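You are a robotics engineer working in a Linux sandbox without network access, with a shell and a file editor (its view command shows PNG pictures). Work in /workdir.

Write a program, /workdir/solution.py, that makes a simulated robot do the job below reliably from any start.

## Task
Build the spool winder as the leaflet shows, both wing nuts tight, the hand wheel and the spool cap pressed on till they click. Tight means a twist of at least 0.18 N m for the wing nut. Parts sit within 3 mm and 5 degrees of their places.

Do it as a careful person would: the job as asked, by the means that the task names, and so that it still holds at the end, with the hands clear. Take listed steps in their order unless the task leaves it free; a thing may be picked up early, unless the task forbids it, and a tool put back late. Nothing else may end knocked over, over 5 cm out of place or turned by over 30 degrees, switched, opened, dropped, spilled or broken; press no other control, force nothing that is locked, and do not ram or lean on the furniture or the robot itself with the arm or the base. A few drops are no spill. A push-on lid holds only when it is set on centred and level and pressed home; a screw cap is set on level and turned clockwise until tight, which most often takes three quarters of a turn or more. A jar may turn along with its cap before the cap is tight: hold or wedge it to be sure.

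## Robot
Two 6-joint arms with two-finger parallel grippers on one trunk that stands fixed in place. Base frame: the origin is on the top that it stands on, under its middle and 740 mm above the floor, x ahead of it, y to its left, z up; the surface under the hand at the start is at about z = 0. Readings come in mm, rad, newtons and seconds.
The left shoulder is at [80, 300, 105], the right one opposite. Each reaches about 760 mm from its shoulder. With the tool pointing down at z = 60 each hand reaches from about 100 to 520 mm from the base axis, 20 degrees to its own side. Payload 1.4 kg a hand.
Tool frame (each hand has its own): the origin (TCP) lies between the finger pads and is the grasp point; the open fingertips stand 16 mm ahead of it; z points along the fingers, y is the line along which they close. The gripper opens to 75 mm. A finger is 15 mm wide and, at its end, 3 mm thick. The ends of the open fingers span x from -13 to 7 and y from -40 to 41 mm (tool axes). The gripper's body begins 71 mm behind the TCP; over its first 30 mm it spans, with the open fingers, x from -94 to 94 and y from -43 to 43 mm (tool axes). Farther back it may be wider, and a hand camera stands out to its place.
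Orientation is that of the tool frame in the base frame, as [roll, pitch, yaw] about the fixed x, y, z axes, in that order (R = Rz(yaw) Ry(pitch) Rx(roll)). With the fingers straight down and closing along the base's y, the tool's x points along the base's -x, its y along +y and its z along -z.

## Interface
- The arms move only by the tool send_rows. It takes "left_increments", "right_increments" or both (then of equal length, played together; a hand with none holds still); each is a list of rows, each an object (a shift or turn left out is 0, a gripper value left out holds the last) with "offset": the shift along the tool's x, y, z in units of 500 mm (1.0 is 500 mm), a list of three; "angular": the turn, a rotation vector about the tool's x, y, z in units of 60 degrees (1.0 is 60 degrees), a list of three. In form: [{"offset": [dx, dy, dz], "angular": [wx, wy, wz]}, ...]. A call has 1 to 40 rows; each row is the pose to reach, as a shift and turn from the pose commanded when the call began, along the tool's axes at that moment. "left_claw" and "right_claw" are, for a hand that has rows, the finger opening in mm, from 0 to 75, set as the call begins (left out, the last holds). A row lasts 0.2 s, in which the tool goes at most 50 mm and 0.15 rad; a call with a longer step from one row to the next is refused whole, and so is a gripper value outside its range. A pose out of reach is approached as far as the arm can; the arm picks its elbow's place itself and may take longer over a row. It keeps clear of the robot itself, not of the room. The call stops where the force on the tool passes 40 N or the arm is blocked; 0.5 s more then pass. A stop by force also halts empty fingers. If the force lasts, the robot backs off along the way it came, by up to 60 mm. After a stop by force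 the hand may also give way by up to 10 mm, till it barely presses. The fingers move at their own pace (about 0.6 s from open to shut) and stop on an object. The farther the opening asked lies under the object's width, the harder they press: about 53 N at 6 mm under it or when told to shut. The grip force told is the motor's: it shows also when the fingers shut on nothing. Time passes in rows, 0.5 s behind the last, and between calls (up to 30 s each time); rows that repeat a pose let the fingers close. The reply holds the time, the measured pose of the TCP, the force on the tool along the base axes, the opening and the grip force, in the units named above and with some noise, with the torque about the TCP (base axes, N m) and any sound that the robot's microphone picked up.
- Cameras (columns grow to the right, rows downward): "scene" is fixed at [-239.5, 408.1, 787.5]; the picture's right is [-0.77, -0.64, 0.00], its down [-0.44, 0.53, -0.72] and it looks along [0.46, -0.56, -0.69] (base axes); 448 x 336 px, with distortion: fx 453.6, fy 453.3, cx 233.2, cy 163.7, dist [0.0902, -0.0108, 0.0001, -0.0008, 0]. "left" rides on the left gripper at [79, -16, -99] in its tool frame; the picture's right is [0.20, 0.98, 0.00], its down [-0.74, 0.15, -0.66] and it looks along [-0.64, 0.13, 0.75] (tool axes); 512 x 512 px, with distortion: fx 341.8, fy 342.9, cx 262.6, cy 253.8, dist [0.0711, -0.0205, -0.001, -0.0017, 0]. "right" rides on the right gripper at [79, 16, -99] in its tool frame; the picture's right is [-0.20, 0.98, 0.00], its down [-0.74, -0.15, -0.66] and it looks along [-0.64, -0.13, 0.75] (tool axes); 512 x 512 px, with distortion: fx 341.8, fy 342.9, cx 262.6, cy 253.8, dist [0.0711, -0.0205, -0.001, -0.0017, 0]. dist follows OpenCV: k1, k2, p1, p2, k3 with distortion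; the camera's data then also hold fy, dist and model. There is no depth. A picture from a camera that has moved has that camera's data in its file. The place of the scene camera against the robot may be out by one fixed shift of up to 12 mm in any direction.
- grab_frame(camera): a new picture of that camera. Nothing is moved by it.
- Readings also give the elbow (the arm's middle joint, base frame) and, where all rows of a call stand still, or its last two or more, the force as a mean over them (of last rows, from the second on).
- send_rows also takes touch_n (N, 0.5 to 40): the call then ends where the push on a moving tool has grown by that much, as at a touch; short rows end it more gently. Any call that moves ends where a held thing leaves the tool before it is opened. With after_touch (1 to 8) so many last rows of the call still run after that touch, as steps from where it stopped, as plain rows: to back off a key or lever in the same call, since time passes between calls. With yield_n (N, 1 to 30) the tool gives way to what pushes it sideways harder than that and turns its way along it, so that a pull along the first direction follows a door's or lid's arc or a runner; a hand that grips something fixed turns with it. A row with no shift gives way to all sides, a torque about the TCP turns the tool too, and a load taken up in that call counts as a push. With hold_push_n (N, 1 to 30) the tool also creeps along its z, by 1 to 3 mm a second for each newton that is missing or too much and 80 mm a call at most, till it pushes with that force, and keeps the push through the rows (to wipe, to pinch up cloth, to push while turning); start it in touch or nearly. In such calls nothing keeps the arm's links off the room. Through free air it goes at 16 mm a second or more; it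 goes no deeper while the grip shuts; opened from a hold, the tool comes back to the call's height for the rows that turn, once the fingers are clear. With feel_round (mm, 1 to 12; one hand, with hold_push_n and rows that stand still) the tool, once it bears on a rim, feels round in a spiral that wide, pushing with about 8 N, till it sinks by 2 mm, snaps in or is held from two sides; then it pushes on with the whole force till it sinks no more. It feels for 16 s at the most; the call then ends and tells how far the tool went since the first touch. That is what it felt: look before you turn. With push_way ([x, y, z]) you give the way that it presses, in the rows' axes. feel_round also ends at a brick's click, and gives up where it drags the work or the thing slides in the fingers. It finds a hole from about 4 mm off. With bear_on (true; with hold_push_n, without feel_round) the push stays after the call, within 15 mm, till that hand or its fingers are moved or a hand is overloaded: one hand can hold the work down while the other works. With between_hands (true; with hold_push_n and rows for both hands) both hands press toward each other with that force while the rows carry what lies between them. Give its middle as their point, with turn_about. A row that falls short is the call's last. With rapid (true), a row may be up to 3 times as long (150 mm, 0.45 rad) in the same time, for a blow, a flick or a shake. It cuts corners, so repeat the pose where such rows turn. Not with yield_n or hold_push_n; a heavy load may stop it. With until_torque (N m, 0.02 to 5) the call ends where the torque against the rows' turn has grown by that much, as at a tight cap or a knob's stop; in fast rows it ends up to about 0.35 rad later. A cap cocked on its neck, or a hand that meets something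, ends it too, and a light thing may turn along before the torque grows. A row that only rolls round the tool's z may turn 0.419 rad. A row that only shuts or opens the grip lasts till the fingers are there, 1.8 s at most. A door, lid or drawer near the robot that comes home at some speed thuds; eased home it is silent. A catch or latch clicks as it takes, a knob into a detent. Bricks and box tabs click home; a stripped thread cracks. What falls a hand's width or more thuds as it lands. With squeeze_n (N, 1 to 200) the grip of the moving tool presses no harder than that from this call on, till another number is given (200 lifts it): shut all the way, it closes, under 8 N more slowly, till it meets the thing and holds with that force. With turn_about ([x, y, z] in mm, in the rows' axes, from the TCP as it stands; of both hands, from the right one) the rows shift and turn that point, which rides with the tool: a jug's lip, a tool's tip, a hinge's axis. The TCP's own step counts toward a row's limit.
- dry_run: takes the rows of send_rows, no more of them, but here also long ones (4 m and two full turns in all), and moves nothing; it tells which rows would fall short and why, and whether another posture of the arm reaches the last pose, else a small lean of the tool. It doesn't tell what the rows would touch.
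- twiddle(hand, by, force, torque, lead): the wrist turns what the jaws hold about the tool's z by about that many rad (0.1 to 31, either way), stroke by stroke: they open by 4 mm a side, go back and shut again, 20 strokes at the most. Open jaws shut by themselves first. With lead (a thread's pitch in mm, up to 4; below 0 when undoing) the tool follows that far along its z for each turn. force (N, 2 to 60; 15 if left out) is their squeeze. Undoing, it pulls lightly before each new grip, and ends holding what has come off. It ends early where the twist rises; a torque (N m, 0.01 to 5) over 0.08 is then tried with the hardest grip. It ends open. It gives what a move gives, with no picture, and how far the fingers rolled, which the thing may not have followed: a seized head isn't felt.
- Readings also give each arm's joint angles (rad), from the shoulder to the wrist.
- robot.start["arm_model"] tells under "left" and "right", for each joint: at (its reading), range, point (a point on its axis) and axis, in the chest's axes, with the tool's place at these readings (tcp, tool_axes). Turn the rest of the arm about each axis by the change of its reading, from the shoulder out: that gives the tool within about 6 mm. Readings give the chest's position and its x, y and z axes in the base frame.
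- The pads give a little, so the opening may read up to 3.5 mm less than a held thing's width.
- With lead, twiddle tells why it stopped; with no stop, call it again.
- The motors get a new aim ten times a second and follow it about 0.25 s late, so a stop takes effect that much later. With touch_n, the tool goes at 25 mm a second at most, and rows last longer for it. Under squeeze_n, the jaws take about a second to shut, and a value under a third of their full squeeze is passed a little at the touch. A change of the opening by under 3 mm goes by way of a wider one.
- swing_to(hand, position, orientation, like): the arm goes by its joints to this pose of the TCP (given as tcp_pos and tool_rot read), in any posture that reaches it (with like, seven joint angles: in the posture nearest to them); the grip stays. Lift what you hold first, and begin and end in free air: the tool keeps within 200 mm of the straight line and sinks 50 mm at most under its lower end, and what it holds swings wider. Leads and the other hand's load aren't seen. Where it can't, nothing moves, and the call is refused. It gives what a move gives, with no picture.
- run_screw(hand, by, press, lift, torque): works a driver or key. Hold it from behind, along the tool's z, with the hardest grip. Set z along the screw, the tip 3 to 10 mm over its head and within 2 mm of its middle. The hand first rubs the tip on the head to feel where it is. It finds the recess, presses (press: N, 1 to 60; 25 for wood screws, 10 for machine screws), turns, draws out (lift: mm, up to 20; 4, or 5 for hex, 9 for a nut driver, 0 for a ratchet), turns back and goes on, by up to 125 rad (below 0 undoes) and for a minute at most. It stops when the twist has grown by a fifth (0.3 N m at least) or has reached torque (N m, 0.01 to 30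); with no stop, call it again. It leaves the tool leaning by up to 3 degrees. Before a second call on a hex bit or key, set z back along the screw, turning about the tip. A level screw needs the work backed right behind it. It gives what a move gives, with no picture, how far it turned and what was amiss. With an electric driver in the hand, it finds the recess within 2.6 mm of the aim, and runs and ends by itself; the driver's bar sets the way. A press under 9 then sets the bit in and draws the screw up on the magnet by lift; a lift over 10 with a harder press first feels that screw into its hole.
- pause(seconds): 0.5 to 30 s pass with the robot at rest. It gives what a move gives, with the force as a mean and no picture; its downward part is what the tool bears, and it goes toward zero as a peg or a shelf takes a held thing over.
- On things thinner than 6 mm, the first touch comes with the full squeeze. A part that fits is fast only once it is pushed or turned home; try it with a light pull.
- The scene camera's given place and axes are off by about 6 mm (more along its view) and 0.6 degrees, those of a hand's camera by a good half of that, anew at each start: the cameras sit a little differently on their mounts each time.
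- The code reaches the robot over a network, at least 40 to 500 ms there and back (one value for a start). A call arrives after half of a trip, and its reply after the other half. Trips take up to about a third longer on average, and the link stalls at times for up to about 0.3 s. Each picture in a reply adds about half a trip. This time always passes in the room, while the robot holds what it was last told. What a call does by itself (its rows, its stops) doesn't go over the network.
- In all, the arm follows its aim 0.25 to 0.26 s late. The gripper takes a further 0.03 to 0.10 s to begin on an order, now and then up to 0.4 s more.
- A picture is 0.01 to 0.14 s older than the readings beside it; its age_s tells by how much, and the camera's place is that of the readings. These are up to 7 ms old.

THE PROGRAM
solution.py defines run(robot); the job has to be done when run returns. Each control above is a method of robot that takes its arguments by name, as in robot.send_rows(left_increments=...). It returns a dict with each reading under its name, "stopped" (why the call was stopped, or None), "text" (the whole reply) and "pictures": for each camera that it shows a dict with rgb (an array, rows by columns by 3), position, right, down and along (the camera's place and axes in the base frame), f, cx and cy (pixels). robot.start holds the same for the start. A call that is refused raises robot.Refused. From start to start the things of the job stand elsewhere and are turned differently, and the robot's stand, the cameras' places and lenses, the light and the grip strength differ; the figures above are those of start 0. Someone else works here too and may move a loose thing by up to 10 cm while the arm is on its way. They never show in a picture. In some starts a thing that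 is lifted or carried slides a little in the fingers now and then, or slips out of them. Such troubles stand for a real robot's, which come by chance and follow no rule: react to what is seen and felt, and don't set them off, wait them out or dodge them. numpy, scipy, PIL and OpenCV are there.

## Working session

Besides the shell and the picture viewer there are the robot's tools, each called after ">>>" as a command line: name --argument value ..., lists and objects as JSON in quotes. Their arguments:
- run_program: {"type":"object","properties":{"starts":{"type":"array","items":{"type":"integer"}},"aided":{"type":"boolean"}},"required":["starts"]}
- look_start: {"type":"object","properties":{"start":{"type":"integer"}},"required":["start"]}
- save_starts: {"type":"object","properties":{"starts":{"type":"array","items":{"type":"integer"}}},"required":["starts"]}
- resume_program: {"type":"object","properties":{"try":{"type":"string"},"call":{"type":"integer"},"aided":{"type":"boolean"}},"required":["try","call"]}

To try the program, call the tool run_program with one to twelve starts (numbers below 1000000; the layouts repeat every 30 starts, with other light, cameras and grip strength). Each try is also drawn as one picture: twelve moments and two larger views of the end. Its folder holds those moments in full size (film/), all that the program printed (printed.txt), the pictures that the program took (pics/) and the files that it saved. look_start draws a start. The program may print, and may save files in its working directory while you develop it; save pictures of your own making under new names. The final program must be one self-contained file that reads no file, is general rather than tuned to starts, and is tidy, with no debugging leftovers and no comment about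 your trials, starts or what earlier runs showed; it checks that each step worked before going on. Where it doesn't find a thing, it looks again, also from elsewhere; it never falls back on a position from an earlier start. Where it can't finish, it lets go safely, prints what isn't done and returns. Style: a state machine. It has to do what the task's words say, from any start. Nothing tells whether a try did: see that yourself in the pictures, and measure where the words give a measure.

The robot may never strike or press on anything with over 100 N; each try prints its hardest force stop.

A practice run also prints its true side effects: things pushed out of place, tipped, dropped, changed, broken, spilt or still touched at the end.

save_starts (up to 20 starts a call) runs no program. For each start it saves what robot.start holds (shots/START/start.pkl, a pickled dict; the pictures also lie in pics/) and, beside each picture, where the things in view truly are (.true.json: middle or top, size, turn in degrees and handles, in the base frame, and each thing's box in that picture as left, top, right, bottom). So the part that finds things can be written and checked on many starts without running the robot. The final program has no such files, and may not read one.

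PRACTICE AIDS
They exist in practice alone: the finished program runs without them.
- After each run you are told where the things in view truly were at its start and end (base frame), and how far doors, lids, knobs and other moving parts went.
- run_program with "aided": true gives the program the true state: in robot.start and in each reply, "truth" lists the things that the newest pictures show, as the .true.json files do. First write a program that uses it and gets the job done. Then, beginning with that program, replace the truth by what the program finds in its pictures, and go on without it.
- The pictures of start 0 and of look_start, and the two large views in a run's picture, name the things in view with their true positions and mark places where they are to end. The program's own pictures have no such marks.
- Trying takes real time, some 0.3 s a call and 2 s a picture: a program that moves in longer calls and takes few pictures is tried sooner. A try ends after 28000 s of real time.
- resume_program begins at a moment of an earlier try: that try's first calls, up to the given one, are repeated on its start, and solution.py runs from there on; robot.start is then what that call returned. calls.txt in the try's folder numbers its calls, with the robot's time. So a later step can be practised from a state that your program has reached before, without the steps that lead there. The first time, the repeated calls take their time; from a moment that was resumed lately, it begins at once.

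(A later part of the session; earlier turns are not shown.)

```bash
cd /workdir && ls && wc -l src/*.py dev/*.py && cat src/a_geometry.py src/b_camera.py
```

```text
dev
pics
runs
shots
solution.py
src
start0
tmp
  178 src/a_geometry.py
  289 src/b_camera.py
  228 src/c_shapes.py
  187 src/d_finding.py
  108 src/e_arm.py
   99 src/f_room.py
   93 src/g_plan.py
  178 src/h_job.py
   50 dev/harness.py
   47 dev/kin.py
   42 dev/lib.py
   35 dev/mo.py
   12 dev/plot.py
   58 dev/vis0.py
 1604 total
"""Builds the spool winder of the leaflet with two soft arms and their hand cameras.

The arms first calibrate themselves on the grain of the bench. Each part is then
found, picked up, measured in the fingers, lined up with its seat and pressed home.
Lengths are in mm, angles in rad, forces in N; poses are 4 x 4 matrices.
"""
from dataclasses import dataclass, field, replace
from functools import cached_property, lru_cache
from itertools import product

import cv2
import numpy as np
from scipy.spatial.transform import Rotation

# ---------------------------------------------------------------- geometry

UP = np.array([0.0, 0.0, 1.0])
DOWN = np.diag([-1.0, 1.0, -1.0])
DEG = np.pi / 180


def rot(vector):
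    return cv2.Rodrigues(np.array(vector, float))[0]


def rotvec(matrix):
    return Rotation.from_matrix(matrix[:3, :3]).as_rotvec()


def rx(angle):
    c, s = np.cos(angle), np.sin(angle)
    return np.array([[1, 0, 0], [0, c, -s], [0, s, c]])


def ry(angle):
    c, s = np.cos(angle), np.sin(angle)
    return np.array([[c, 0, s], [0, 1, 0], [-s, 0, c]])


def rz(angle):
    c, s = np.cos(angle), np.sin(angle)
    return np.array([[c, -s, 0], [s, c, 0], [0, 0, 1]])


def pose(rotation, position=(0, 0, 0)):
    result = np.eye(4)
    result[:3, :3] = rotation
    result[:3, 3] = position
    return result


def shift(x=0.0, y=0.0, z=0.0):
    return pose(np.eye(3), (x, y, z))


def upright(x, y, z=0.0, yaw=0.0):
    return pose(rz(yaw), (x, y, z))


def twist(six):
    return pose(rot(six[3:]), six[:3])


def inverse(frame):
    return pose(frame[:3, :3].T, -frame[:3, :3].T @ frame[:3, 3])


def apply(frame, points):
    return np.asarray(points) @ frame[:3, :3].T + frame[:3, 3]


def yaw_of(frame):
    return np.arctan2(frame[1, 0], frame[0, 0])


def wrap(angle, period=2 * np.pi):
    return (angle + period / 2) % period - period / 2


def ramp(value, low, high):
    return np.clip((value - low) / (high - low), 0, 1)


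def norm(vectors):
    return np.linalg.norm(vectors, axis=-1)


def unit(vectors):
    return vectors / (norm(vectors)[..., None] + 1e-12)


# ---------------------------------------------------------------- kinematics

SIDE = {"left": 1.0, "right": -1.0}
ROOT = {hand: np.array([60.0, 300.0 * side, 0.0]) for hand, side in SIDE.items()}
JOINT_LOW = np.array([-2.583, -1.536, 0.35, -1.536, 0.035, -2.059])
JOINT_HIGH = np.array([3.019, 2.059, 3.054, 1.536, 3.107, 2.059])
FLANGE_TO_TOOL = pose(DOWN, (-44, 0, -166.25))
LINK_MASS = np.array([0.0, 1.4, 1.0, 0.45, 0.4, 0.7])
LINK_CENTRE = np.array([(0, 0, 0), (0, 0, 132), (122, 0, 55), (20, 0, -55), (0, 0, -35), (-15, 0, -85)])
GEAR_GIVE = np.array([0, 0.0005, 0.0005, 0.015, 0.015, 0])


def links(hand, q):
    """Frames of the six links, relative to the foot of the arm."""
    side = SIDE[hand]
    frames = [pose(rz(-side * q[0]), (0, 0, 105))]
    for step in (pose(ry(q[1]), (20, 0, 0)),
                 pose(ry(q[2] - np.pi / 2), (0, 0, 264)),
                 pose(ry(q[3] - np.pi / 2), (245, 0, 60)),
                 pose(rx(side * (q[4] - np.pi / 2)), (0, 0, -74)),
                 pose(rz(side * q[5]))):
        frames.append(frames[-1] @ step)
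    return np.array(frames)


def joint_axes(hand, frames):
    side = SIDE[hand]
    local = [(0, 0, -side), (0, 1, 0), (0, 1, 0), (0, 1, 0), (side, 0, 0), (0, 0, side)]
    return np.einsum("jab,jb->ja", frames[:, :3, :3], local)


def forward(hand, q):
    """Tool pose as the robot reckons it from its motors."""
    return shift(*ROOT[hand]) @ links(hand, q)[-1] @ FLANGE_TO_TOOL


def backward(hand, tool):
    """Joint angles for a tool pose, or None beyond the length of the arm."""
    side = SIDE[hand]
    flange = tool @ inverse(FLANGE_TO_TOOL)
    wrist = flange[:3, 3] - ROOT[hand] - 105 * UP
    bearing = np.arctan2(wrist[1], wrist[0])
    m = rz(-bearing) @ flange[:3, :3]
    pitch = np.arctan2(m[0, 2], m[2, 2])
    out = np.hypot(wrist[0], wrist[1]) - 20 + 74 * np.sin(pitch)
    high = wrist[2] + 74 * np.cos(pitch)
    upper, fore = 264, np.hypot(245, 60)
    cosine = (out ** 2 + high ** 2 - upper ** 2 - fore ** 2) / (2 * upper * fore)
    if abs(cosine) > 1:
        return None
    bend = np.arccos(cosine)
    shoulder = np.arctan2(out, high) - np.arctan2(fore * np.sin(bend), upper + fore * cosine)
    elbow = bend + np.arctan2(60, 245)
    return np.array([-side * bearing, shoulder, elbow, pitch - shoulder - elbow + np.pi,
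                     np.pi / 2 - side * np.arcsin(np.clip(m[1, 2], -1, 1)),
                     side * np.arctan2(m[1, 0], m[1, 1])])


def jacobian(hand, q):
    frames = links(hand, q)
    axes = joint_axes(hand, frames)
    arms = (frames[-1] @ FLANGE_TO_TOOL)[:3, 3] - frames[:, :3, 3]
    return np.vstack([np.cross(axes, arms).T, axes.T])


def sag(hand, q):
    """How far the weight of the arm turns each joint beyond its motor."""
    frames = links(hand, q)
    origins = frames[:, :3, 3]
    centres = np.einsum("jab,jb->ja", frames[:, :3, :3], LINK_CENTRE) + origins
    beyond = np.triu(np.ones((6, 6))) * LINK_MASS
    lever = beyond @ centres - beyond.sum(1)[:, None] * origins
    axes = joint_axes(hand, frames)
    return GEAR_GIVE * 0.00981 * (lever[:, 0] * axes[:, 1] - lever[:, 1] * axes[:, 0])


def read_joints(reply, hand):
    """Joint angles, sharpened with the less noisy reading of the tool pose."""
    q = np.delete(reply[hand + "_joint angles"], 2)
    tool = forward(hand, q)
    turned = Rotation.from_euler("xyz", reply[hand + "_tool_rot"]).as_matrix() @ tool[:3, :3].T
    miss = np.r_[reply[hand + "_tcp_pos"] - tool[:3, 3], rotvec(turned)]
    weight = 1 / np.repeat([0.08, 0.001], 3)
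    system = np.vstack([jacobian(hand, q) * weight[:, None], np.eye(6) / 0.0007])
    return q + np.linalg.lstsq(system, np.r_[miss * weight, np.zeros(6)], rcond=None)[0]


# ---------------------------------------------------------------- cameras

CAMERA_MOUNT = {"left": pose(rot(np.radians([-34.334, -27.963, 74.698])), (79, -16.3, -99)),
                "right": pose(rot(np.radians([-29.511, -36.227, 96.821])), (79, 16.3, -99))}
FULLY_OPEN = 75.0
# Straight stretches of a finger's outline (tool axes, y from its pad) and how many points to use on each.
FINGER_EDGES = [((-8.2, -0.4, 13), (-43.2, 1.8, -25), 16), ((5.4, 4.45, 7), (5.55, 8.5, -15), 10),
                ((5.65, 13.4, -25), (5.6, 21.8, -45), 8), ((-3, 0, 16), (3, 0, 16), 3),
                ((5.2, 0.5, 16), (5.6, 1.5, 16), 2)]
FINGER_OUTLINE = np.array([(5.5, 0, 16), (5.5, 2.8, 16), (5.5, 4.5, 7), (5.5, 8.5, -14), (5.5, 15.5, -30),
                           (5.5, 22, -45), (5.5, 30, -62), (5.5, 30, -75), (-30, 3, -68), (-62, 3, -45),
                           (-43, 1.8, -25), (-24, 0.5, -4), (-5.5, -0.5, 16)])
PALM_ROW = 405
BENCH_COLOUR = np.array([0.80, 0.74, 0.625], np.float32)


def sample(image, pixels, how=cv2.INTER_LINEAR):
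    """Image values at pixel places of any shape; zero outside the image."""
    flat = np.asarray(pixels, np.float32).reshape(-1, 2)
    rows = np.resize(flat, (len(flat) // 512 + 1, 512, 2))
    values = cv2.remap(image, rows, None, how).reshape((-1,) + image.shape[2:])
    return values[:len(flat)].reshape(pixels.shape[:-1] + image.shape[2:])


class View:
    """One picture of a hand camera, with the place it was taken from."""

    def __init__(self, picture, hand, q, opening):
        self.rgb, self.hand, self.q, self.opening = np.asarray(picture["rgb"], np.uint8), hand, q, opening
        self.focal = np.array([picture["f"], picture.get("fy", picture["f"])])
        self.middle = np.array([picture["cx"], picture["cy"]])
        self.distortion = np.array(picture.get("dist", np.zeros(5)), float)
        self.tool = self.camera = self.clear = self.gain = None

    def locate(self, model):
        """Takes the camera's place and colour balance from the arm model and masks the fingers."""
        self.tool, self.gain = model.tool(self.q), model.gain
        self.camera = self.tool @ model.camera_mount
        fingers = np.zeros(self.rgb.shape[:2], np.uint8)
        for side in (1, -1):
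            outline = (FINGER_OUTLINE + (0, self.opening / 2, 0)) * (1, side, 1)
            cv2.fillPoly(fingers, [self.project(apply(self.tool, outline)).round().astype(np.int32)], 1)
        fingers[PALM_ROW:] = fingers[0] = fingers[:, 0] = fingers[:, -1] = 1
        self.clear = 1 - cv2.dilate(fingers, np.ones((7, 7), np.uint8))
        return self

    @property
    def eye(self):
        return self.camera[:3, 3]

    def project(self, points):
        local = (np.asarray(points) - self.eye) @ self.camera[:3, :3]
        depth = np.maximum(local[..., 2], 1e-3)
        x, y = np.clip(local[..., 0] / depth, -1.3, 1.3), np.clip(local[..., 1] / depth, -1.3, 1.3)
        k1, k2, p1, p2 = self.distortion[:4]
        r2 = x * x + y * y
        scale = 1 + k1 * r2 + k2 * r2 * r2
        bent = np.stack([x * scale + 2 * p1 * x * y + p2 * (r2 + 2 * x * x),
                         y * scale + p1 * (r2 + 2 * y * y) + 2 * p2 * x * y], -1)
        return bent * self.focal + self.middle

    def rays(self, pixels):
        bent = (np.array(pixels, float).reshape(-1, 1, 2) - self.middle) / self.focal
        straight = cv2.undistortPoints(bent, np.eye(3), self.distortion).reshape(-1, 2)
        return np.c_[straight, np.ones(len(straight))] @ self.camera[:3, :3].T

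    def on_level(self, pixels, z):
        rays = self.rays(pixels)
        return self.eye + rays * ((z - self.eye[2]) / np.minimum(rays[:, 2:], -1e-3))

    def sees(self, pixels):
        return sample(self.clear, pixels, cv2.INTER_NEAREST) > 0

    def light(self):
        """The balanced picture in linear light, in which blur does not shift edges."""
        return self.colours() ** 2

    def colours(self):
        """The picture, balanced so that white is about (1, 1, 1)."""
        return self.rgb * self.gain


def edge_profiles(image, pixels, normals, reach):
    """Contrast along each normal, at every half pixel from just beyond -reach to just beyond reach."""
    along = normals[:, None, ::-1] * (1, -1)
    scan = pixels[:, None] + np.arange(-reach - 1, reach + 1.01, 0.5)[:, None] * normals[:, None]
    profile = sample(image, np.array([scan - along, scan, scan + along])).mean(0)
    return norm((profile[:, 2:] - profile[:, :-2]) / (profile.mean(1, keepdims=True) + 0.03))


def find_edges(image, pixels, normals, reach):
    """Offset along each normal of the strongest nearby step in the image, and its contrast."""
    slope = edge_profiles(image, pixels, normals, reach)
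    steps = np.arange(-reach, reach + 0.01, 0.5)
    peaks = slope[:, 1:-1] * (slope[:, 1:-1] >= np.maximum(slope[:, :-2], slope[:, 2:]))
    best = np.argmax(peaks * (1 - 0.4 * (steps / reach) ** 2), 1)
    before, peak, after = (slope[np.arange(len(best)), best + i] for i in range(3))
    fraction = np.clip(0.5 * (before - after) / np.minimum(before - 2 * peak + after, -1e-6), -1, 1)
    return steps[best] + 0.5 * fraction, peaks[np.arange(len(best)), best]


def edge_normals(view, points, tangents):
    pixels = view.project(points)
    return pixels, unit(view.project(points + 0.05 * tangents) - pixels)[:, ::-1] * (-1, 1)


# ---------------------------------------------------------------- self-calibration

# Spread of the unknowns of one arm: joint offsets, camera mount, foot of the arm.
MODEL_SPREAD = np.array([0.04] * 6 + [2.4, 2.4, 4.5, 0.004, 0.004, 0.004] + [1, 1, 3, 0.02, 0.02, 1e-6])
PLAY_SPREAD = np.array([2.3, 0.7, 0.7, 2.0, 1.5, 1.5]) * 1e-3


class ArmModel:
    """Maps motor angles to where the tool and its camera really are, and back."""

    def __init__(self, hand, errors=np.zeros(len(MODEL_SPREAD)), gain=None):
        self.hand, self.errors, self.gain = hand, errors, gain
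        self.camera_mount = CAMERA_MOUNT[hand] @ twist(errors[6:12])
        self.foot = shift(*ROOT[hand]) @ twist(errors[12:]) @ shift(*-ROOT[hand])

    def tool(self, q):
        return self.foot @ forward(self.hand, q + self.errors[:6] + sag(self.hand, q))

    def camera(self, q):
        return self.tool(q) @ self.camera_mount

    def joints(self, tool):
        q = backward(self.hand, inverse(self.foot) @ tool)
        return None if q is None else q - self.errors[:6] - sag(self.hand, q - self.errors[:6])


def bench_gain(views):
    """Channel gains that give the bench, which fills most pictures, its usual colour."""
    pixels = np.concatenate([view.rgb[:200:4, ::4].reshape(-1, 3) for view in views]) + 1.0
    wood = pixels[pixels[:, 0] > 1.15 * pixels[:, 2]]
    return (BENCH_COLOUR / np.median(wood, 0)).astype(np.float32)


def finger_evidence(views):
    """Normal equations for the camera mount, from the outline of the open fingers."""
    view = views[0]
    image = np.mean([v.rgb for v in views], 0, dtype=np.float32)
    points, tangents = [], []
    for side, (start, end, count) in product((1, -1), FINGER_EDGES):
        start, end = (np.array([start, end]) + (0, view.opening / 2, 0)) * (1, side, 1)
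        points.extend(start + (end - start) * (i + 0.5) / count for i in range(count))
        tangents.extend([unit(end - start)] * count)

    def seen_as(errors):
        return view.camera @ inverse(CAMERA_MOUNT[view.hand] @ twist(errors))

    errors = np.zeros(6)
    for reach in (32, 24, 12, 5, 3, 2):
        frame = seen_as(errors)
        pixels, normals = edge_normals(view, apply(frame, points), tangents @ frame[:3, :3].T)
        offset, _ = find_edges(image, pixels, normals, reach)
        slopes = np.array([((view.project(apply(seen_as(errors + 1e-5 * e), points)) - pixels) * normals).sum(1)
                           for e in np.eye(6)]) / 1e-5
        weight = 1 / (1 + (4 * offset / reach) ** 2) / 0.6 ** 2
        matrix, vector = (slopes * weight) @ slopes.T, slopes @ (weight * (offset + errors @ slopes))
        errors = np.linalg.solve(matrix + np.diag(MODEL_SPREAD[6:12] ** -2), vector)
    return matrix, vector


def grain_features(view):
    """Keypoints of the wood grain: places on the bench, camera rays and descriptors."""
    half = 260
    corner = view.eye[:2] + 200 * view.camera[:2, 2] - half
    coarse = np.arange(1.5, 2 * half, 4)
    ground = np.dstack(np.meshgrid(corner[0] + coarse, corner[1] + coarse, 0.0))
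    size = (2 * half, 2 * half)
    pixels = cv2.resize(view.project(ground).astype(np.float32), size)
    near = cv2.resize(norm(ground - view.eye), size) < 2 * view.eye[2]
    colours = view.colours()
    tint = -np.diff(np.log(cv2.GaussianBlur(colours, (0, 0), 1.2) / BENCH_COLOUR + 0.02), axis=2)
    wood = sample(view.clear * (norm(tint) < 0.14), pixels, cv2.INTER_NEAREST) * near
    wood = cv2.erode(wood, np.ones((5, 5), np.uint8))
    grey = np.log(sample(colours.mean(2), pixels) + 0.02) * wood
    mean = cv2.GaussianBlur(grey, (0, 0), 8) / (cv2.GaussianBlur(wood.astype(np.float32), (0, 0), 8) + 1e-4)
    grain = np.clip(128 + 1200 * (grey - mean) * wood, 0, 255).astype(np.uint8)
    inner = cv2.erode(wood, np.ones((11, 11), np.uint8))
    x, y, width, height = cv2.boundingRect(wood)
    if min(width, height) < 30:
        return None
    detector = cv2.SIFT_create(1000, sigma=2.0, enable_precise_upscale=True)
    keys, descriptors = detector.detectAndCompute(grain[y:y + height, x:x + width], inner[y:y + height, x:x + width])
    if len(keys) < 20:
        return None
    places = corner + (x, y) + np.array([key.pt for key in keys])
    return places, apply(inverse(view.camera), np.c_[places, np.zeros(len(places))]), descriptors


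def grain_matches(first, second):
    """Pairs of camera rays that meet the same spot of the bench."""
    (places_a, rays_a, looks_a), (places_b, rays_b, looks_b) = first, second
    if norm(places_a.mean(0) - places_b.mean(0)) > 380:
        return None
    a, b = places_a.astype(np.float32), places_b.astype(np.float32)
    near = (a * a).sum(1)[:, None] + (b * b).sum(1) - 2 * a @ b.T < 110 ** 2
    unlike = 2 * 512 ** 2 - 2 * (looks_a @ looks_b.T) * near
    rows, partner = np.arange(len(a)), unlike.argmin(1)
    best = unlike[rows, partner]
    unlike[rows, partner] = np.inf
    good = np.flatnonzero((best < 0.6 * unlike.min(1)) & (best < 1e5))
    if len(good) < 12:
        return None
    mapping, agree = cv2.findHomography(a[good], b[partner[good]], cv2.RANSAC, 1.5, maxIters=300)
    if mapping is None or agree.sum() < 12:
        return None
    good = good[agree.ravel() > 0]
    good = good[np.linspace(0, len(good) - 1, min(len(good), 25)).astype(int)]
    return rays_a[good], rays_b[partner[good]]


def transfer_error(camera_a, camera_b, rays_a, rays_b):
    """Miss, in camera b, of the bench spots that camera a sees, and its slope by both camera poses."""
    rays = rays_a @ camera_a[:3, :3].T
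    reach = -rays * (camera_a[2, 3] / rays[:, 2:])
    slide = np.dstack([np.broadcast_to(np.eye(2), (len(rays), 2, 2)), -rays[:, :2] / rays[:, 2:]])
    spot_slope = np.dstack([slide, np.cross(reach[:, None], slide)])
    sight = camera_a[:3, 3] + reach - camera_b[:3, 3]
    local = sight @ camera_b[:3, :3]
    seen = local[:, :2] / local[:, 2:]
    lens = (camera_b[:3, :2].T - seen[:, :, None] * camera_b[:3, 2]) / local[:, 2, None, None]
    slope = np.dstack([lens[:, :, :2] @ spot_slope, -lens, -np.cross(sight[:, None], lens)])
    return (seen - rays_b[:, :2] / rays_b[:, 2:]).ravel(), slope.reshape(-1, 12)


def camera_slope(model, q):
    """Shift and turn of the camera for a unit of each unknown of the arm."""
    camera, columns = model.camera(q), []
    for nudge in 1e-6 * np.eye(len(model.errors)):
        moved = ArmModel(model.hand, model.errors + nudge).camera(q)
        turn = moved[:3, :3] @ camera[:3, :3].T
        columns.append(np.r_[moved[:3, 3] - camera[:3, 3], turn[2, 1], turn[0, 2], turn[1, 0]])
    return np.array(columns).T / 1e-6


def calibrate(views):
    """Arm models under which all pictures agree on the bench; also the median miss in pixels."""
    size = len(MODEL_SPREAD)
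    span = {hand: slice(i * size, (i + 1) * size) for i, hand in enumerate(SIDE)}
    play = [slice(2 * size + 6 * i, 2 * size + 6 * i + 6) for i in range(len(views))]
    prior = np.diag(np.r_[MODEL_SPREAD, MODEL_SPREAD, np.tile(PLAY_SPREAD, len(views))] ** -2)
    pull, gains = np.zeros(len(prior)), {}
    for hand in SIDE:
        own = [view for view in views if view.hand == hand]
        gains[hand] = bench_gain(own)
        own[0].locate(ArmModel(hand))
        mount = slice(span[hand].start + 6, span[hand].start + 12)
        matrix, pull[mount] = finger_evidence(own)
        prior[mount, mount] += matrix

    def models_for(unknowns):
        return {hand: ArmModel(hand, unknowns[span[hand]], gains[hand]) for hand in SIDE}

    unknowns = np.linalg.solve(prior, pull)
    models = models_for(unknowns)
    features = [grain_features(view.locate(models[view.hand])) for view in views]
    pairs = {(i, j): grain_matches(features[i], features[j])
             for i in range(len(views)) for j in range(i) if features[i] and features[j]}
    pairs = {key: rays for key, rays in pairs.items() if rays}
    focal, slopes, misses = views[0].focal[0], np.zeros((len(views), 6, len(prior))), []
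    for tolerance in (20, 7, 2.5, 1.0, 0.7, 0.7):
        cameras = [models[view.hand].camera(view.q + unknowns[play[i]]) for i, view in enumerate(views)]
        if tolerance > 5:
            for i, view in enumerate(views):
                slopes[i, :, span[view.hand]] = camera_slope(models[view.hand], view.q)
                slopes[i, :, play[i]] = slopes[i, :, span[view.hand]][:, :6]
        matrix, vector, misses = prior.copy(), pull - prior @ unknowns, [np.inf]
        for (i, j), (rays_i, rays_j) in pairs.items():
            there, slope_there = transfer_error(cameras[i], cameras[j], rays_i, rays_j)
            back, slope_back = transfer_error(cameras[j], cameras[i], rays_j, rays_i)
            miss = focal * np.r_[there, back]
            slope = focal * np.vstack([slope_there, np.roll(slope_back, 6, 1)])
            weight = 4 / (1 + (miss / tolerance) ** 2)
            chain = np.vstack([slopes[i], slopes[j]])
            matrix += chain.T @ ((slope.T * weight) @ slope) @ chain
            vector -= chain.T @ (slope.T @ (weight * miss))
            misses.extend(np.abs(miss))
        unknowns = unknowns + np.linalg.solve(matrix, vector)
        models = models_for(unknowns)
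    for i, view in enumerate(views):
        view.q = view.q + unknowns[play[i]]
        view.locate(models[view.hand])
    return models, np.median(misses)
```

```bash
cd /workdir && cat src/c_shapes.py src/d_finding.py
```

```text
# ---------------------------------------------------------------- the parts


@dataclass(frozen=True)
class Solid:
    """An upright prism over a rounded rectangle; a bore is only its mouth, at `top`."""
    half_x: float
    half_y: float
    corner: float
    bottom: float
    top: float
    x: float = 0.0
    y: float = 0.0
    chamfer: float = 0.0
    colour: str = ""
    bore: bool = False
    crisp: bool = True

    def outside(self, points):
        """Distance of points from the outline, seen from above; negative inside."""
        gap = np.abs(points[..., :2] - (self.x, self.y)) - (self.half_x - self.corner, self.half_y - self.corner)
        dx, dy = gap[..., 0], gap[..., 1]
        return np.hypot(np.maximum(dx, 0), np.maximum(dy, 0)) + np.minimum(np.maximum(dx, dy), 0) - self.corner

    def distance(self, points):
        return np.maximum(self.outside(points), np.maximum(points[..., 2] - self.top, self.bottom - points[..., 2]))

    @lru_cache(maxsize=None)
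    def outline(self):
        """Points round the outline at z = 0, and their outward normals."""
        points, normals = [], []
        inner = np.array([self.half_x - self.corner, self.half_y - self.corner, 0])
        count = int(np.clip(1.3 * self.corner, 5, 16)) if self.corner > 1.5 else 0
        corners = [inner * signs for signs in ((1, 1, 0), (-1, 1, 0), (-1, -1, 0), (1, -1, 0), (1, 1, 0))]
        for quarter in range(4):
            for i in range(count):
                normals.append(rz((quarter + (i + 0.5) / count) * np.pi / 2)[:, 0])
                points.append(corners[quarter] + self.corner * normals[-1])
            side = corners[quarter + 1] - corners[quarter]
            steps = int(2.5 * np.sqrt(norm(side)))
            for i in range(steps):
                normals.append(rz((quarter + 1) * np.pi / 2)[:, 0])
                points.append(corners[quarter] + side * (i + 0.5) / steps)
        return np.array(points) + (self.x, self.y, 0), np.array(normals)


def disc(radius, bottom, top, **more):
    return Solid(radius, radius, radius, bottom, top, **more)


def bore(radius, level, x=0.0, y=0.0):
    return disc(radius, level, level, x=x, y=y, bore=True)


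@dataclass(frozen=True, eq=False)
class Kind:
    name: str
    colour: str
    solids: tuple
    period: float = 0.0     # turn after which it looks the same; 0 if it is round
    teeth: int = 0

    @cached_property
    def height(self):
        return max(solid.top for solid in self.solids)

    @cached_property
    def radius(self):
        return max(norm(solid.outline()[0]).max() for solid in self.solids)


PLATE, ROW = 14.0, 18.0
AXLE_X, STUD_X, POST_Y = (-56.0, -16.0, 18.0, 52.0), (-100.0, 100.0), -38.0
HOLDER_X = (-65.0, -32.5, 0.0, 32.5, 65.0)

BASE = Kind("base", "slate", (
    Solid(114.8, 53.8, 6, 0, PLATE), bore(5.05, PLATE, 0, POST_Y), *(bore(4.05, PLATE, x, ROW) for x in AXLE_X),
    *(disc(2.85, PLATE, 45, x=x, y=ROW, chamfer=0.9, colour="steel") for x in STUD_X)), period=2 * np.pi)
HOLDER = Kind("axle holder", "white", (
    Solid(82.9, 15.9, 4, 0, 14), *(bore(4.8, 14, x) for x in HOLDER_X)), period=np.pi)
AXLE = Kind("axle", "steel", (disc(3.95, 0, 34, chamfer=1),))
CRANK = Kind("crank gear", "red", (
    disc(27.5, 0, 10, crisp=False), disc(6.9, 10, 25), Solid(5, 5, 0, 25, 36, chamfer=1)), period=np.pi / 2, teeth=26)
SMALL_IDLER = Kind("small idler", "yellow", (
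    disc(15.5, 0, 10, crisp=False), disc(8.1, 10.2, 14.7, chamfer=0.4), bore(4.3, 14.7)), teeth=14)
LARGE_IDLER = Kind("large idler", "green", (
    disc(21.5, 0, 10, crisp=False), disc(8.1, 10.2, 14.7, chamfer=0.4), bore(4.3, 14.7)), teeth=20)
SPINDLE = Kind("spindle gear", "blue", (
    disc(15.5, 0, 10, crisp=False), disc(6.9, 10, 58.8, chamfer=1), disc(4, 58.8, 66.7, chamfer=1)), teeth=14)
PILLAR = Kind("pillar", "white", (disc(8, 0, 15.5, chamfer=0.4), bore(3.3, 15.5)))
BRIDGE = Kind("bridge", "white", (
    Solid(110.4, 12.3, 4, 0, 8), *(bore(3.35, 8, x) for x in STUD_X),
    *(bore(r, 8, x) for r, x in zip((7.6, 4.6, 4.6, 7.6), AXLE_X)),
    Solid(3, 9, 0, 7, 8.01, x=-79, colour="red", crisp=False)), period=2 * np.pi)
NUT = Kind("wing nut", "steel", (
    disc(6.9, 0, 7, chamfer=1.3), bore(3.35, 7),
    *(Solid(half, 1.6, 0, low, high, x=side * x, crisp=False) for side in (-1, 1)
      for half, low, high, x in ((2, 3, 7, 9), (3, 7, 11, 10.6), (2.4, 11, 15.5, 12.9)))), period=np.pi)
COLLAR = Kind("collar", "orange", (disc(18, 0, 7.5, chamfer=0.4), bore(7.55, 7.5)))
WHEEL = Kind("hand wheel", "dark", (
    disc(28.1, 11.5, 18.8, chamfer=0.6), disc(12, 0, 11.5, crisp=False),
    disc(6.25, 18.8, 41, x=19, chamfer=1, colour="red"),
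    *(bore(5.5, 18.8, 18 * np.cos(a), 18 * np.sin(a)) for a in np.arange(1, 6) * np.pi / 3)), period=2 * np.pi)
SPOOL = Kind("spool", "purple", (
    disc(28.9, 24.2, 25.8, chamfer=0.3), disc(28.9, 0, 1.6), disc(15, 1.6, 24.2, crisp=False), bore(7.6, 25.8)))
CAP = Kind("spool cap", "blue", (disc(12.8, 0, 13, chamfer=1.1),))
POST = Kind("guide post", "green", (
    disc(7.9, 9.8, 47, chamfer=0.4), disc(4.7, 0, 9.8), disc(2.95, 47, 64, chamfer=0.8, colour="steel")))
ROLLER = Kind("guide roller", "yellow", (disc(11, 0, 13.5, chamfer=0.4), bore(3.3, 13.5)))


@dataclass(eq=False)
class Body:
    """A thing in the room; its frame has the origin under its middle and z up its axis."""
    kind: Kind
    frame: np.ndarray

    @property
    def place(self):
        return self.frame[:3, 3]

    def distance(self, points):
        local = apply(inverse(self.frame), points)
        return np.min([solid.distance(local) for solid in self.kind.solids if not solid.bore], 0)

    def hides(self, points, eye, margin):
        """Which points are behind this body, grown by the margin."""
        inward = inverse(self.frame)
        points, eye = apply(inward, points), apply(inward, eye)
        hidden = np.zeros(len(points), bool)
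        rise = eye[2] - points[:, 2] + 1e-9
        for solid in self.kind.solids:
            if not solid.bore:
                enter = np.clip((solid.bottom - margin - points[:, 2]) / rise, 0, 1)
                leave = np.clip((solid.top + margin - solid.chamfer * (margin < 0) - points[:, 2]) / rise, 0, 1)
                way = eye[:2] - points[:, :2]
                nearest = (((solid.x, solid.y) - points[:, :2]) * way).sum(1) / ((way * way).sum(1) + 1e-9)
                nearest = np.clip(nearest, np.minimum(enter, leave), np.maximum(enter, leave))
                crossing = points[:, :2] + np.array([enter, nearest, leave])[..., None] * way
                hidden |= (enter != leave) & (solid.outside(crossing).min(0) < margin)
        return hidden

    def edges(self, eye):
        """Points and directions of the edges that face the eye."""
        eye = apply(inverse(self.frame), eye)
        points, tangents = [], []
        for solid in self.kind.solids:
            if not solid.crisp:
                continue
            rim, normals = solid.outline()
            along = np.cross(UP, normals)
            facing = ((eye - rim) * normals).sum(1)
            inset = np.where(facing > 0, 1, facing + eye[2] - solid.top < 0)[:, None] * solid.chamfer
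            points.append(rim - inset * normals + (solid.top - solid.chamfer + inset) * UP)
            tangents.append(along)
            if solid.bore:
                continue
            front = facing * (solid.top - solid.bottom) > 1.2 * norm(eye - rim)
            points.append(rim[front] + solid.bottom * UP)
            tangents.append(along[front])
            towards = (eye - (solid.x, solid.y, 0)) * (1, 1, 0)
            if solid.corner == solid.half_x and norm(towards) > 1.5 * solid.corner:
                count = int(0.7 * (solid.top - solid.bottom) * norm(towards) / norm(eye))
                levels = np.linspace(solid.bottom, solid.top - solid.chamfer, count + 2)[1:-1, None] * UP
                for angle in np.arccos(solid.corner / norm(towards)) * np.array([1, -1]):
                    points.append((solid.x, solid.y, 0) + solid.corner * rz(angle) @ unit(towards) + levels)
                    tangents.append(np.tile(np.sign(angle) * UP, (count, 1)))
        return apply(self.frame, np.vstack(points)), np.vstack(tangents) @ self.frame[:3, :3].T


def visible(view, points, body, others):
    seen = view.sees(view.project(points)) & ~body.hides(points, view.eye, -0.3)
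    sight = unit(body.place - view.eye)
    for other in others:
        size = body.kind.radius + body.kind.height + other.kind.radius + other.kind.height
        if norm(np.cross(other.place - view.eye, sight)) < size:
            seen &= ~other.hides(points, view.eye, 1.0) | (other.distance(points) < 1.0)
    return seen


def fit(view, body, spread, others=(), axes=np.eye(3), search=np.zeros((1, 3))):
    """Moves a body's frame onto its edges in a picture; also gives the share of edges that were found.

    It first takes the best of the shifts in `search`; `spread` tells how far it may then
    shift along, and turn about, each of the given axes.
    """
    image = view.light()
    middle = apply(body.frame, min(body.kind.height / 2, 15) * UP)
    about = pose(axes, middle)
    stiffness = np.maximum(spread, 1e-6) ** -2.0
    start, change, moved, share = np.zeros(6), np.zeros(6), body, 0.0
    for reach in (0, 3, 2, 2):
        points, tangents = moved.edges(view.eye)
        seen = visible(view, points, moved, others)
        if seen.sum() < 8:
            return body.frame, 0.0
        points = points[seen]
        pixels, normals = edge_normals(view, points, tangents[seen])
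        push = ((view.project(points + 0.01 * np.eye(3)[:, None]) - pixels) * normals).sum(2).T / 0.01
        slopes = np.hstack([push @ axes, np.cross(points - middle, push) @ axes])
        if reach:
            offset, contrast = find_edges(image, pixels, normals, reach)
            trust = ramp(contrast, 0, 0.2) ** 2 / (1 + (2 * offset / reach) ** 2) ** 2
            change += np.linalg.solve((slopes.T * trust) @ slopes + np.diag(stiffness),
                                      slopes.T @ (trust * offset) - stiffness * change)
            share = np.mean((np.abs(offset) < 1.0) & (contrast > 0.08))
        else:
            offsets = search @ slopes[:, :3].T
            far = np.ceil(np.abs(offsets).max()) + 1
            profiles = np.tanh(edge_profiles(image, pixels, normals, far) / 0.4)
            support = profiles[np.arange(len(points)), np.round(2 * (offsets + far) + 1).astype(int)].mean(1)
            start[:3] = search[np.argmax(support * (1 - 0.01 * norm(search)))]
        moved = Body(body.kind, about @ twist(start + change) @ inverse(about) @ body.frame)
    return moved.frame, share


def joined(whole, kind, seat):
    """The kind that results when a part is added at a seat; what can turn is taken as a blurred disc."""
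    solids = []
    for solid in kind.solids:
        if kind is not BRIDGE and not solid.corner:
            solid = disc(norm(solid.outline()[0]).max(), solid.bottom, solid.top, crisp=False)
        x, y, z = apply(seat, (solid.x, solid.y, 0))
        solids.append(replace(solid, x=x, y=y, bottom=solid.bottom + z, top=solid.top + z,
                              colour=solid.colour or kind.colour))
    return replace(whole, solids=whole.solids + tuple(solids))


# ---------------------------------------------------------------- finding things

CELL = 2.5
BENCH_AREA = np.array([(20.0, -780.0), (700.0, 520.0)])
# Direction of each paint in log-colour space, its width, and the strength from which it counts.
PAINTS = {"red": (6, 17, 0.36), "orange": (39, 15, 0.34), "yellow": (78, 16, 0.37),
          "green": (140, 30, 0.22), "blue": (-125, 25, 0.27), "purple": (-60, 20, 0.2)}


@lru_cache(maxsize=40)
def smoothed(view):
    return cv2.GaussianBlur(view.rgb, (0, 0), 1.0)


def likeness(colour, rgb):
    """How much balanced colours are of the named colour, from 0 to 1."""
    red, green, blue = np.moveaxis(np.log(rgb + 0.02), -1, 0)
    warmth, cast, light = red - blue, 2 * green - red - blue, rgb[..., 1]
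    if colour in PAINTS:
        hue, width, strength = PAINTS[colour]
        off_hue = np.abs(wrap(np.arctan2(green - blue, red - green) / DEG - hue, 360))
        return ramp(off_hue, width + 5, width - 3) * ramp(np.hypot(green - blue, red - green) - strength, -0.06, 0.06)
    if colour == "bench":
        return ramp(warmth, 0.13, 0.19) * ramp(warmth, 0.62, 0.52) * ramp(np.abs(cast - 0.08), 0.2, 0.14)
    plain = ramp(np.abs(cast), 0.22, 0.14)
    if colour == "slate":
        return plain * ramp(warmth, 0.0, -0.06) * ramp(warmth, -0.42, -0.32) * ramp(light, 0.9, 0.8)
    grey = plain * ramp(warmth, 0.21, 0.13) * ramp(warmth, -0.16, -0.08)
    return grey * {"white": ramp(light, 0.35, 0.55), "dark": ramp(light, 0.8, 0.55), "steel": 1}[colour]


def ground_grid(area):
    return np.stack(np.meshgrid(*(np.arange(low, high, CELL) for low, high in area.T), 0.0, indexing="ij"), -1)[:, :, 0]


def mosaic(views, colour, level, area):
    """Evidence, from -1 to 1, for a colour on a level plane; 0 where nothing was seen."""
    grid = ground_grid(area).astype(np.float32) + np.float32(level * UP)
    evidence, total = np.zeros((2,) + grid.shape[:2])
    for view in views:
        low, high = ((view.eye[:2] + 250 * view.camera[:2, 2] + [[-330], [330]] - area[0]) / CELL).clip(0).astype(int)
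        window = slice(low[0], high[0]), slice(low[1], high[1])
        if grid[window].size:
            pixels = view.project(grid[window])
            seen = view.sees(pixels)
            weight = ((view.eye[2] - level) / norm(grid[window][seen] - view.eye)) ** 4
            if len(weight):
                evidence[window][seen] += weight * (2 * likeness(colour, sample(smoothed(view), pixels[seen]) * view.gain) - 1)
                total[window][seen] += weight
    return evidence / (total + 0.005)


def footprint_peaks(kind, views, area, count):
    """Frames at which the first solid of a kind fits the mosaic of its colour best."""
    solid = kind.solids[0]
    plate = solid.half_x > solid.half_y
    evidence = mosaic(views, kind.colour, solid.top if plate else 0.3 * solid.bottom + 0.7 * solid.top, area)
    half = CELL * np.ceil((np.hypot(solid.half_x, solid.half_y) + 10) / CELL)
    patch = ground_grid(np.array([(-half, -half), (half + 1, half + 1)]))
    best, best_yaw = np.full(evidence.shape, -np.inf), np.zeros(evidence.shape)
    for yaw in np.arange(0, np.pi, 3 * DEG if plate else np.pi):
        gap = solid.outside(patch @ rz(yaw))
        inside, ring = gap < 0, (gap > 2) & (gap < 10)
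        score = cv2.filter2D(np.float32(evidence), -1, np.float32(inside / inside.sum() - ring / ring.sum()),
                             borderType=cv2.BORDER_CONSTANT)
        best_yaw[score > best] = yaw
        best = np.maximum(best, score)
    grid, frames = ground_grid(area), []
    while len(frames) < count and best.max() > 0.3:
        peak = np.unravel_index(best.argmax(), best.shape)
        frames.append(pose(rz(best_yaw[peak]), grid[peak]))
        best[norm(grid - grid[peak]) < solid.half_x + 10] = 0
    return frames


def probes(body, eye):
    """Points near a body, grouped by what a ray from the eye through them should show."""
    middle = apply(body.frame, body.kind.height / 2 * UP)
    sight = unit(middle - eye)
    across = np.linalg.svd(sight[None])[2][1:]
    size = 1.15 * np.hypot(body.kind.radius, body.kind.height / 2) + 4
    steps = np.linspace(-size, size, int(np.clip(1.3 * size, 30, 110)))
    points = middle + np.array(np.meshgrid(steps, steps)).reshape(2, -1).T @ across
    beyond = eye + 3 * (points - eye)
    near = body.hides(beyond, eye, 4.0)
    points, beyond = points[near], beyond[near]
    groups = {"around": ~body.hides(beyond, eye, 0.7), "bore": np.zeros(len(points), bool)}
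    local, local_eye = apply(inverse(body.frame), points), apply(inverse(body.frame), eye)
    for solid in sorted(body.kind.solids, key=lambda s: (s.top, s.bore)):
        if solid.bore:
            way = (solid.top - local_eye[2]) / (local[:, 2:] - local_eye[2])
            name, hit = "bore", solid.outside(local_eye + way * (local - local_eye)) < 0
        else:
            alone = Body(replace(body.kind, solids=(solid,)), body.frame)
            name, hit = solid.colour or body.kind.colour, alone.hides(beyond, eye, -0.3)
        groups = {key: members & ~hit for key, members in groups.items()}
        groups[name] = groups.get(name, False) | hit
    return {name: points[members][::members.sum() // 200 + 1] for name, members in groups.items() if members.any()}


def resemblance(view, body, shifts):
    """For each shift of a body: how well the picture shows it there (up to 1), and how much of it is in view."""
    shown = {}
    for name, points in probes(body, view.eye).items():
        pixels = view.project(points + shifts[:, None])
        shown[name] = sample(smoothed(view), pixels) * view.gain, view.sees(pixels)

    def mean(name, values, unseen=0.5):
        return ((values * shown[name][1]).sum(1) + unseen) / (shown[name][1].sum(1) + 1)

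    colour = body.kind.colour
    inside, around = shown[colour][0], shown["around"][0]
    score = mean(colour, likeness(colour, inside)) - mean("around", likeness(colour, around))
    score *= 0.6 + 0.4 * mean("around", likeness("bench", around))
    if "red" in shown and colour != "red":
        score *= 0.4 + 0.6 * mean("red", likeness("red", shown["red"][0]))
    if "bore" in shown:
        darker = 1 - shown["bore"][0].max(-1) / mean(colour, inside.max(-1))[:, None]
        score *= 0.6 + 0.4 * mean("bore", ramp(darker, 0.0, 0.25))
    return score, shown[colour][1].mean(1)


def shifts_within(reach, step):
    steps = np.arange(-reach, reach + 0.01, step)
    return np.array(list(product(steps, steps, [0.0])))


def settle(body, views):
    """The frame near a body's own that its nearest pictures agree on most, and their agreement."""
    kind = body.kind
    rim = apply(body.frame, kind.solids[0].outline()[0] + kind.solids[0].top * UP)
    worth = [view.sees(view.project(rim)).mean() ** 3 / norm(view.eye - body.place) for view in views]
    views = [views[i] for i in np.argsort(worth)[:-5:-1] if worth[i] > 1e-4]
    if kind.solids[0].half_x > kind.solids[0].half_y:
        rounds = [(np.add.outer(np.arange(0, kind.period, np.pi), (-DEG, 0, DEG)).ravel(), 4.5, 1.5, 3),
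                  ((-0.4 * DEG, 0, 0.4 * DEG), 1, 1, 4)]
    elif kind in (NUT, WHEEL):
        rounds = [(np.arange(0, kind.period, 20 * DEG), 6, 2, 2), ((-7 * DEG, 0, 7 * DEG), 2, 1, 4)]
    else:
        rounds = [((0,), 2 * round(3 + kind.height / 9), 2, 2), ((0,), 2, 1, 4)]
    frame, best = body.frame, 0.0
    for turns, reach, step, used in rounds:
        shifts, start, best = shifts_within(reach, step), frame, 0.0
        for turn in turns:
            turned = Body(kind, start @ pose(rz(turn)))
            total, weights = np.zeros(len(shifts)), 0.02
            for view in views[:used]:
                score, in_view = resemblance(view, turned, shifts)
                weight = (in_view * 200 / norm(view.eye - turned.place)) ** 2
                total, weights = total + weight * score, weights + weight
            if (total / weights).max() > best:
                best, frame = (total / weights).max(), shift(*shifts[(total / weights).argmax()]) @ turned.frame
        if best < 0.15:
            break
    return frame, best


def detect(kind, views, area=BENCH_AREA, count=5):
    """Upright things of a kind on the bench, as (agreement, frame), best first."""
    found = [settle(Body(kind, frame), views) for frame in footprint_peaks(kind, views, area, count)]
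    return sorted(((score, frame) for frame, score in found), key=lambda hit: -hit[0])


def take_stock(views, wanted):
    """Bodies for a list of kinds, as far as the pictures show them; no spot is claimed twice."""
    hits = [(score, kind, frame) for kind in dict.fromkeys(wanted)
            for score, frame in detect(kind, views, count=5 * wanted.count(kind))]
    bodies = []
    for score, kind, frame in sorted(hits, key=lambda hit: -hit[0]):
        missing = wanted.count(kind) > sum(body.kind is kind for body in bodies)
        if missing and score > 0.35 and all(body.distance(frame[:3, 3] + 5 * UP) > 8 for body in bodies):
            bodies.append(Body(kind, frame))
    return bodies


def axles_in(holder, views):
    """An axle for each hole of the holder that does not show its dark mouth."""
    axles = []
    for x in HOLDER_X:
        rings = apply(holder.frame, [disc(radius, 0, 0, x=x).outline()[0] + 14 * UP for radius in (2.5, 3.8)])
        rings[1] = rings[1].mean(0) + 2.6 * (rings[1] - rings[1].mean(0))
        shades = [np.divide(*np.median(sample(smoothed(view), view.project(rings))[..., 1] + 1.0, 1))
                  for view in views if view.sees(view.project(rings)).all()]
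        axles.append((np.median(shades) if shades else 0.7, Body(AXLE, holder.frame @ shift(x, 0, 4))))
    return [axle for _, axle in sorted(axles, key=lambda entry: entry[0])[1:]]
```

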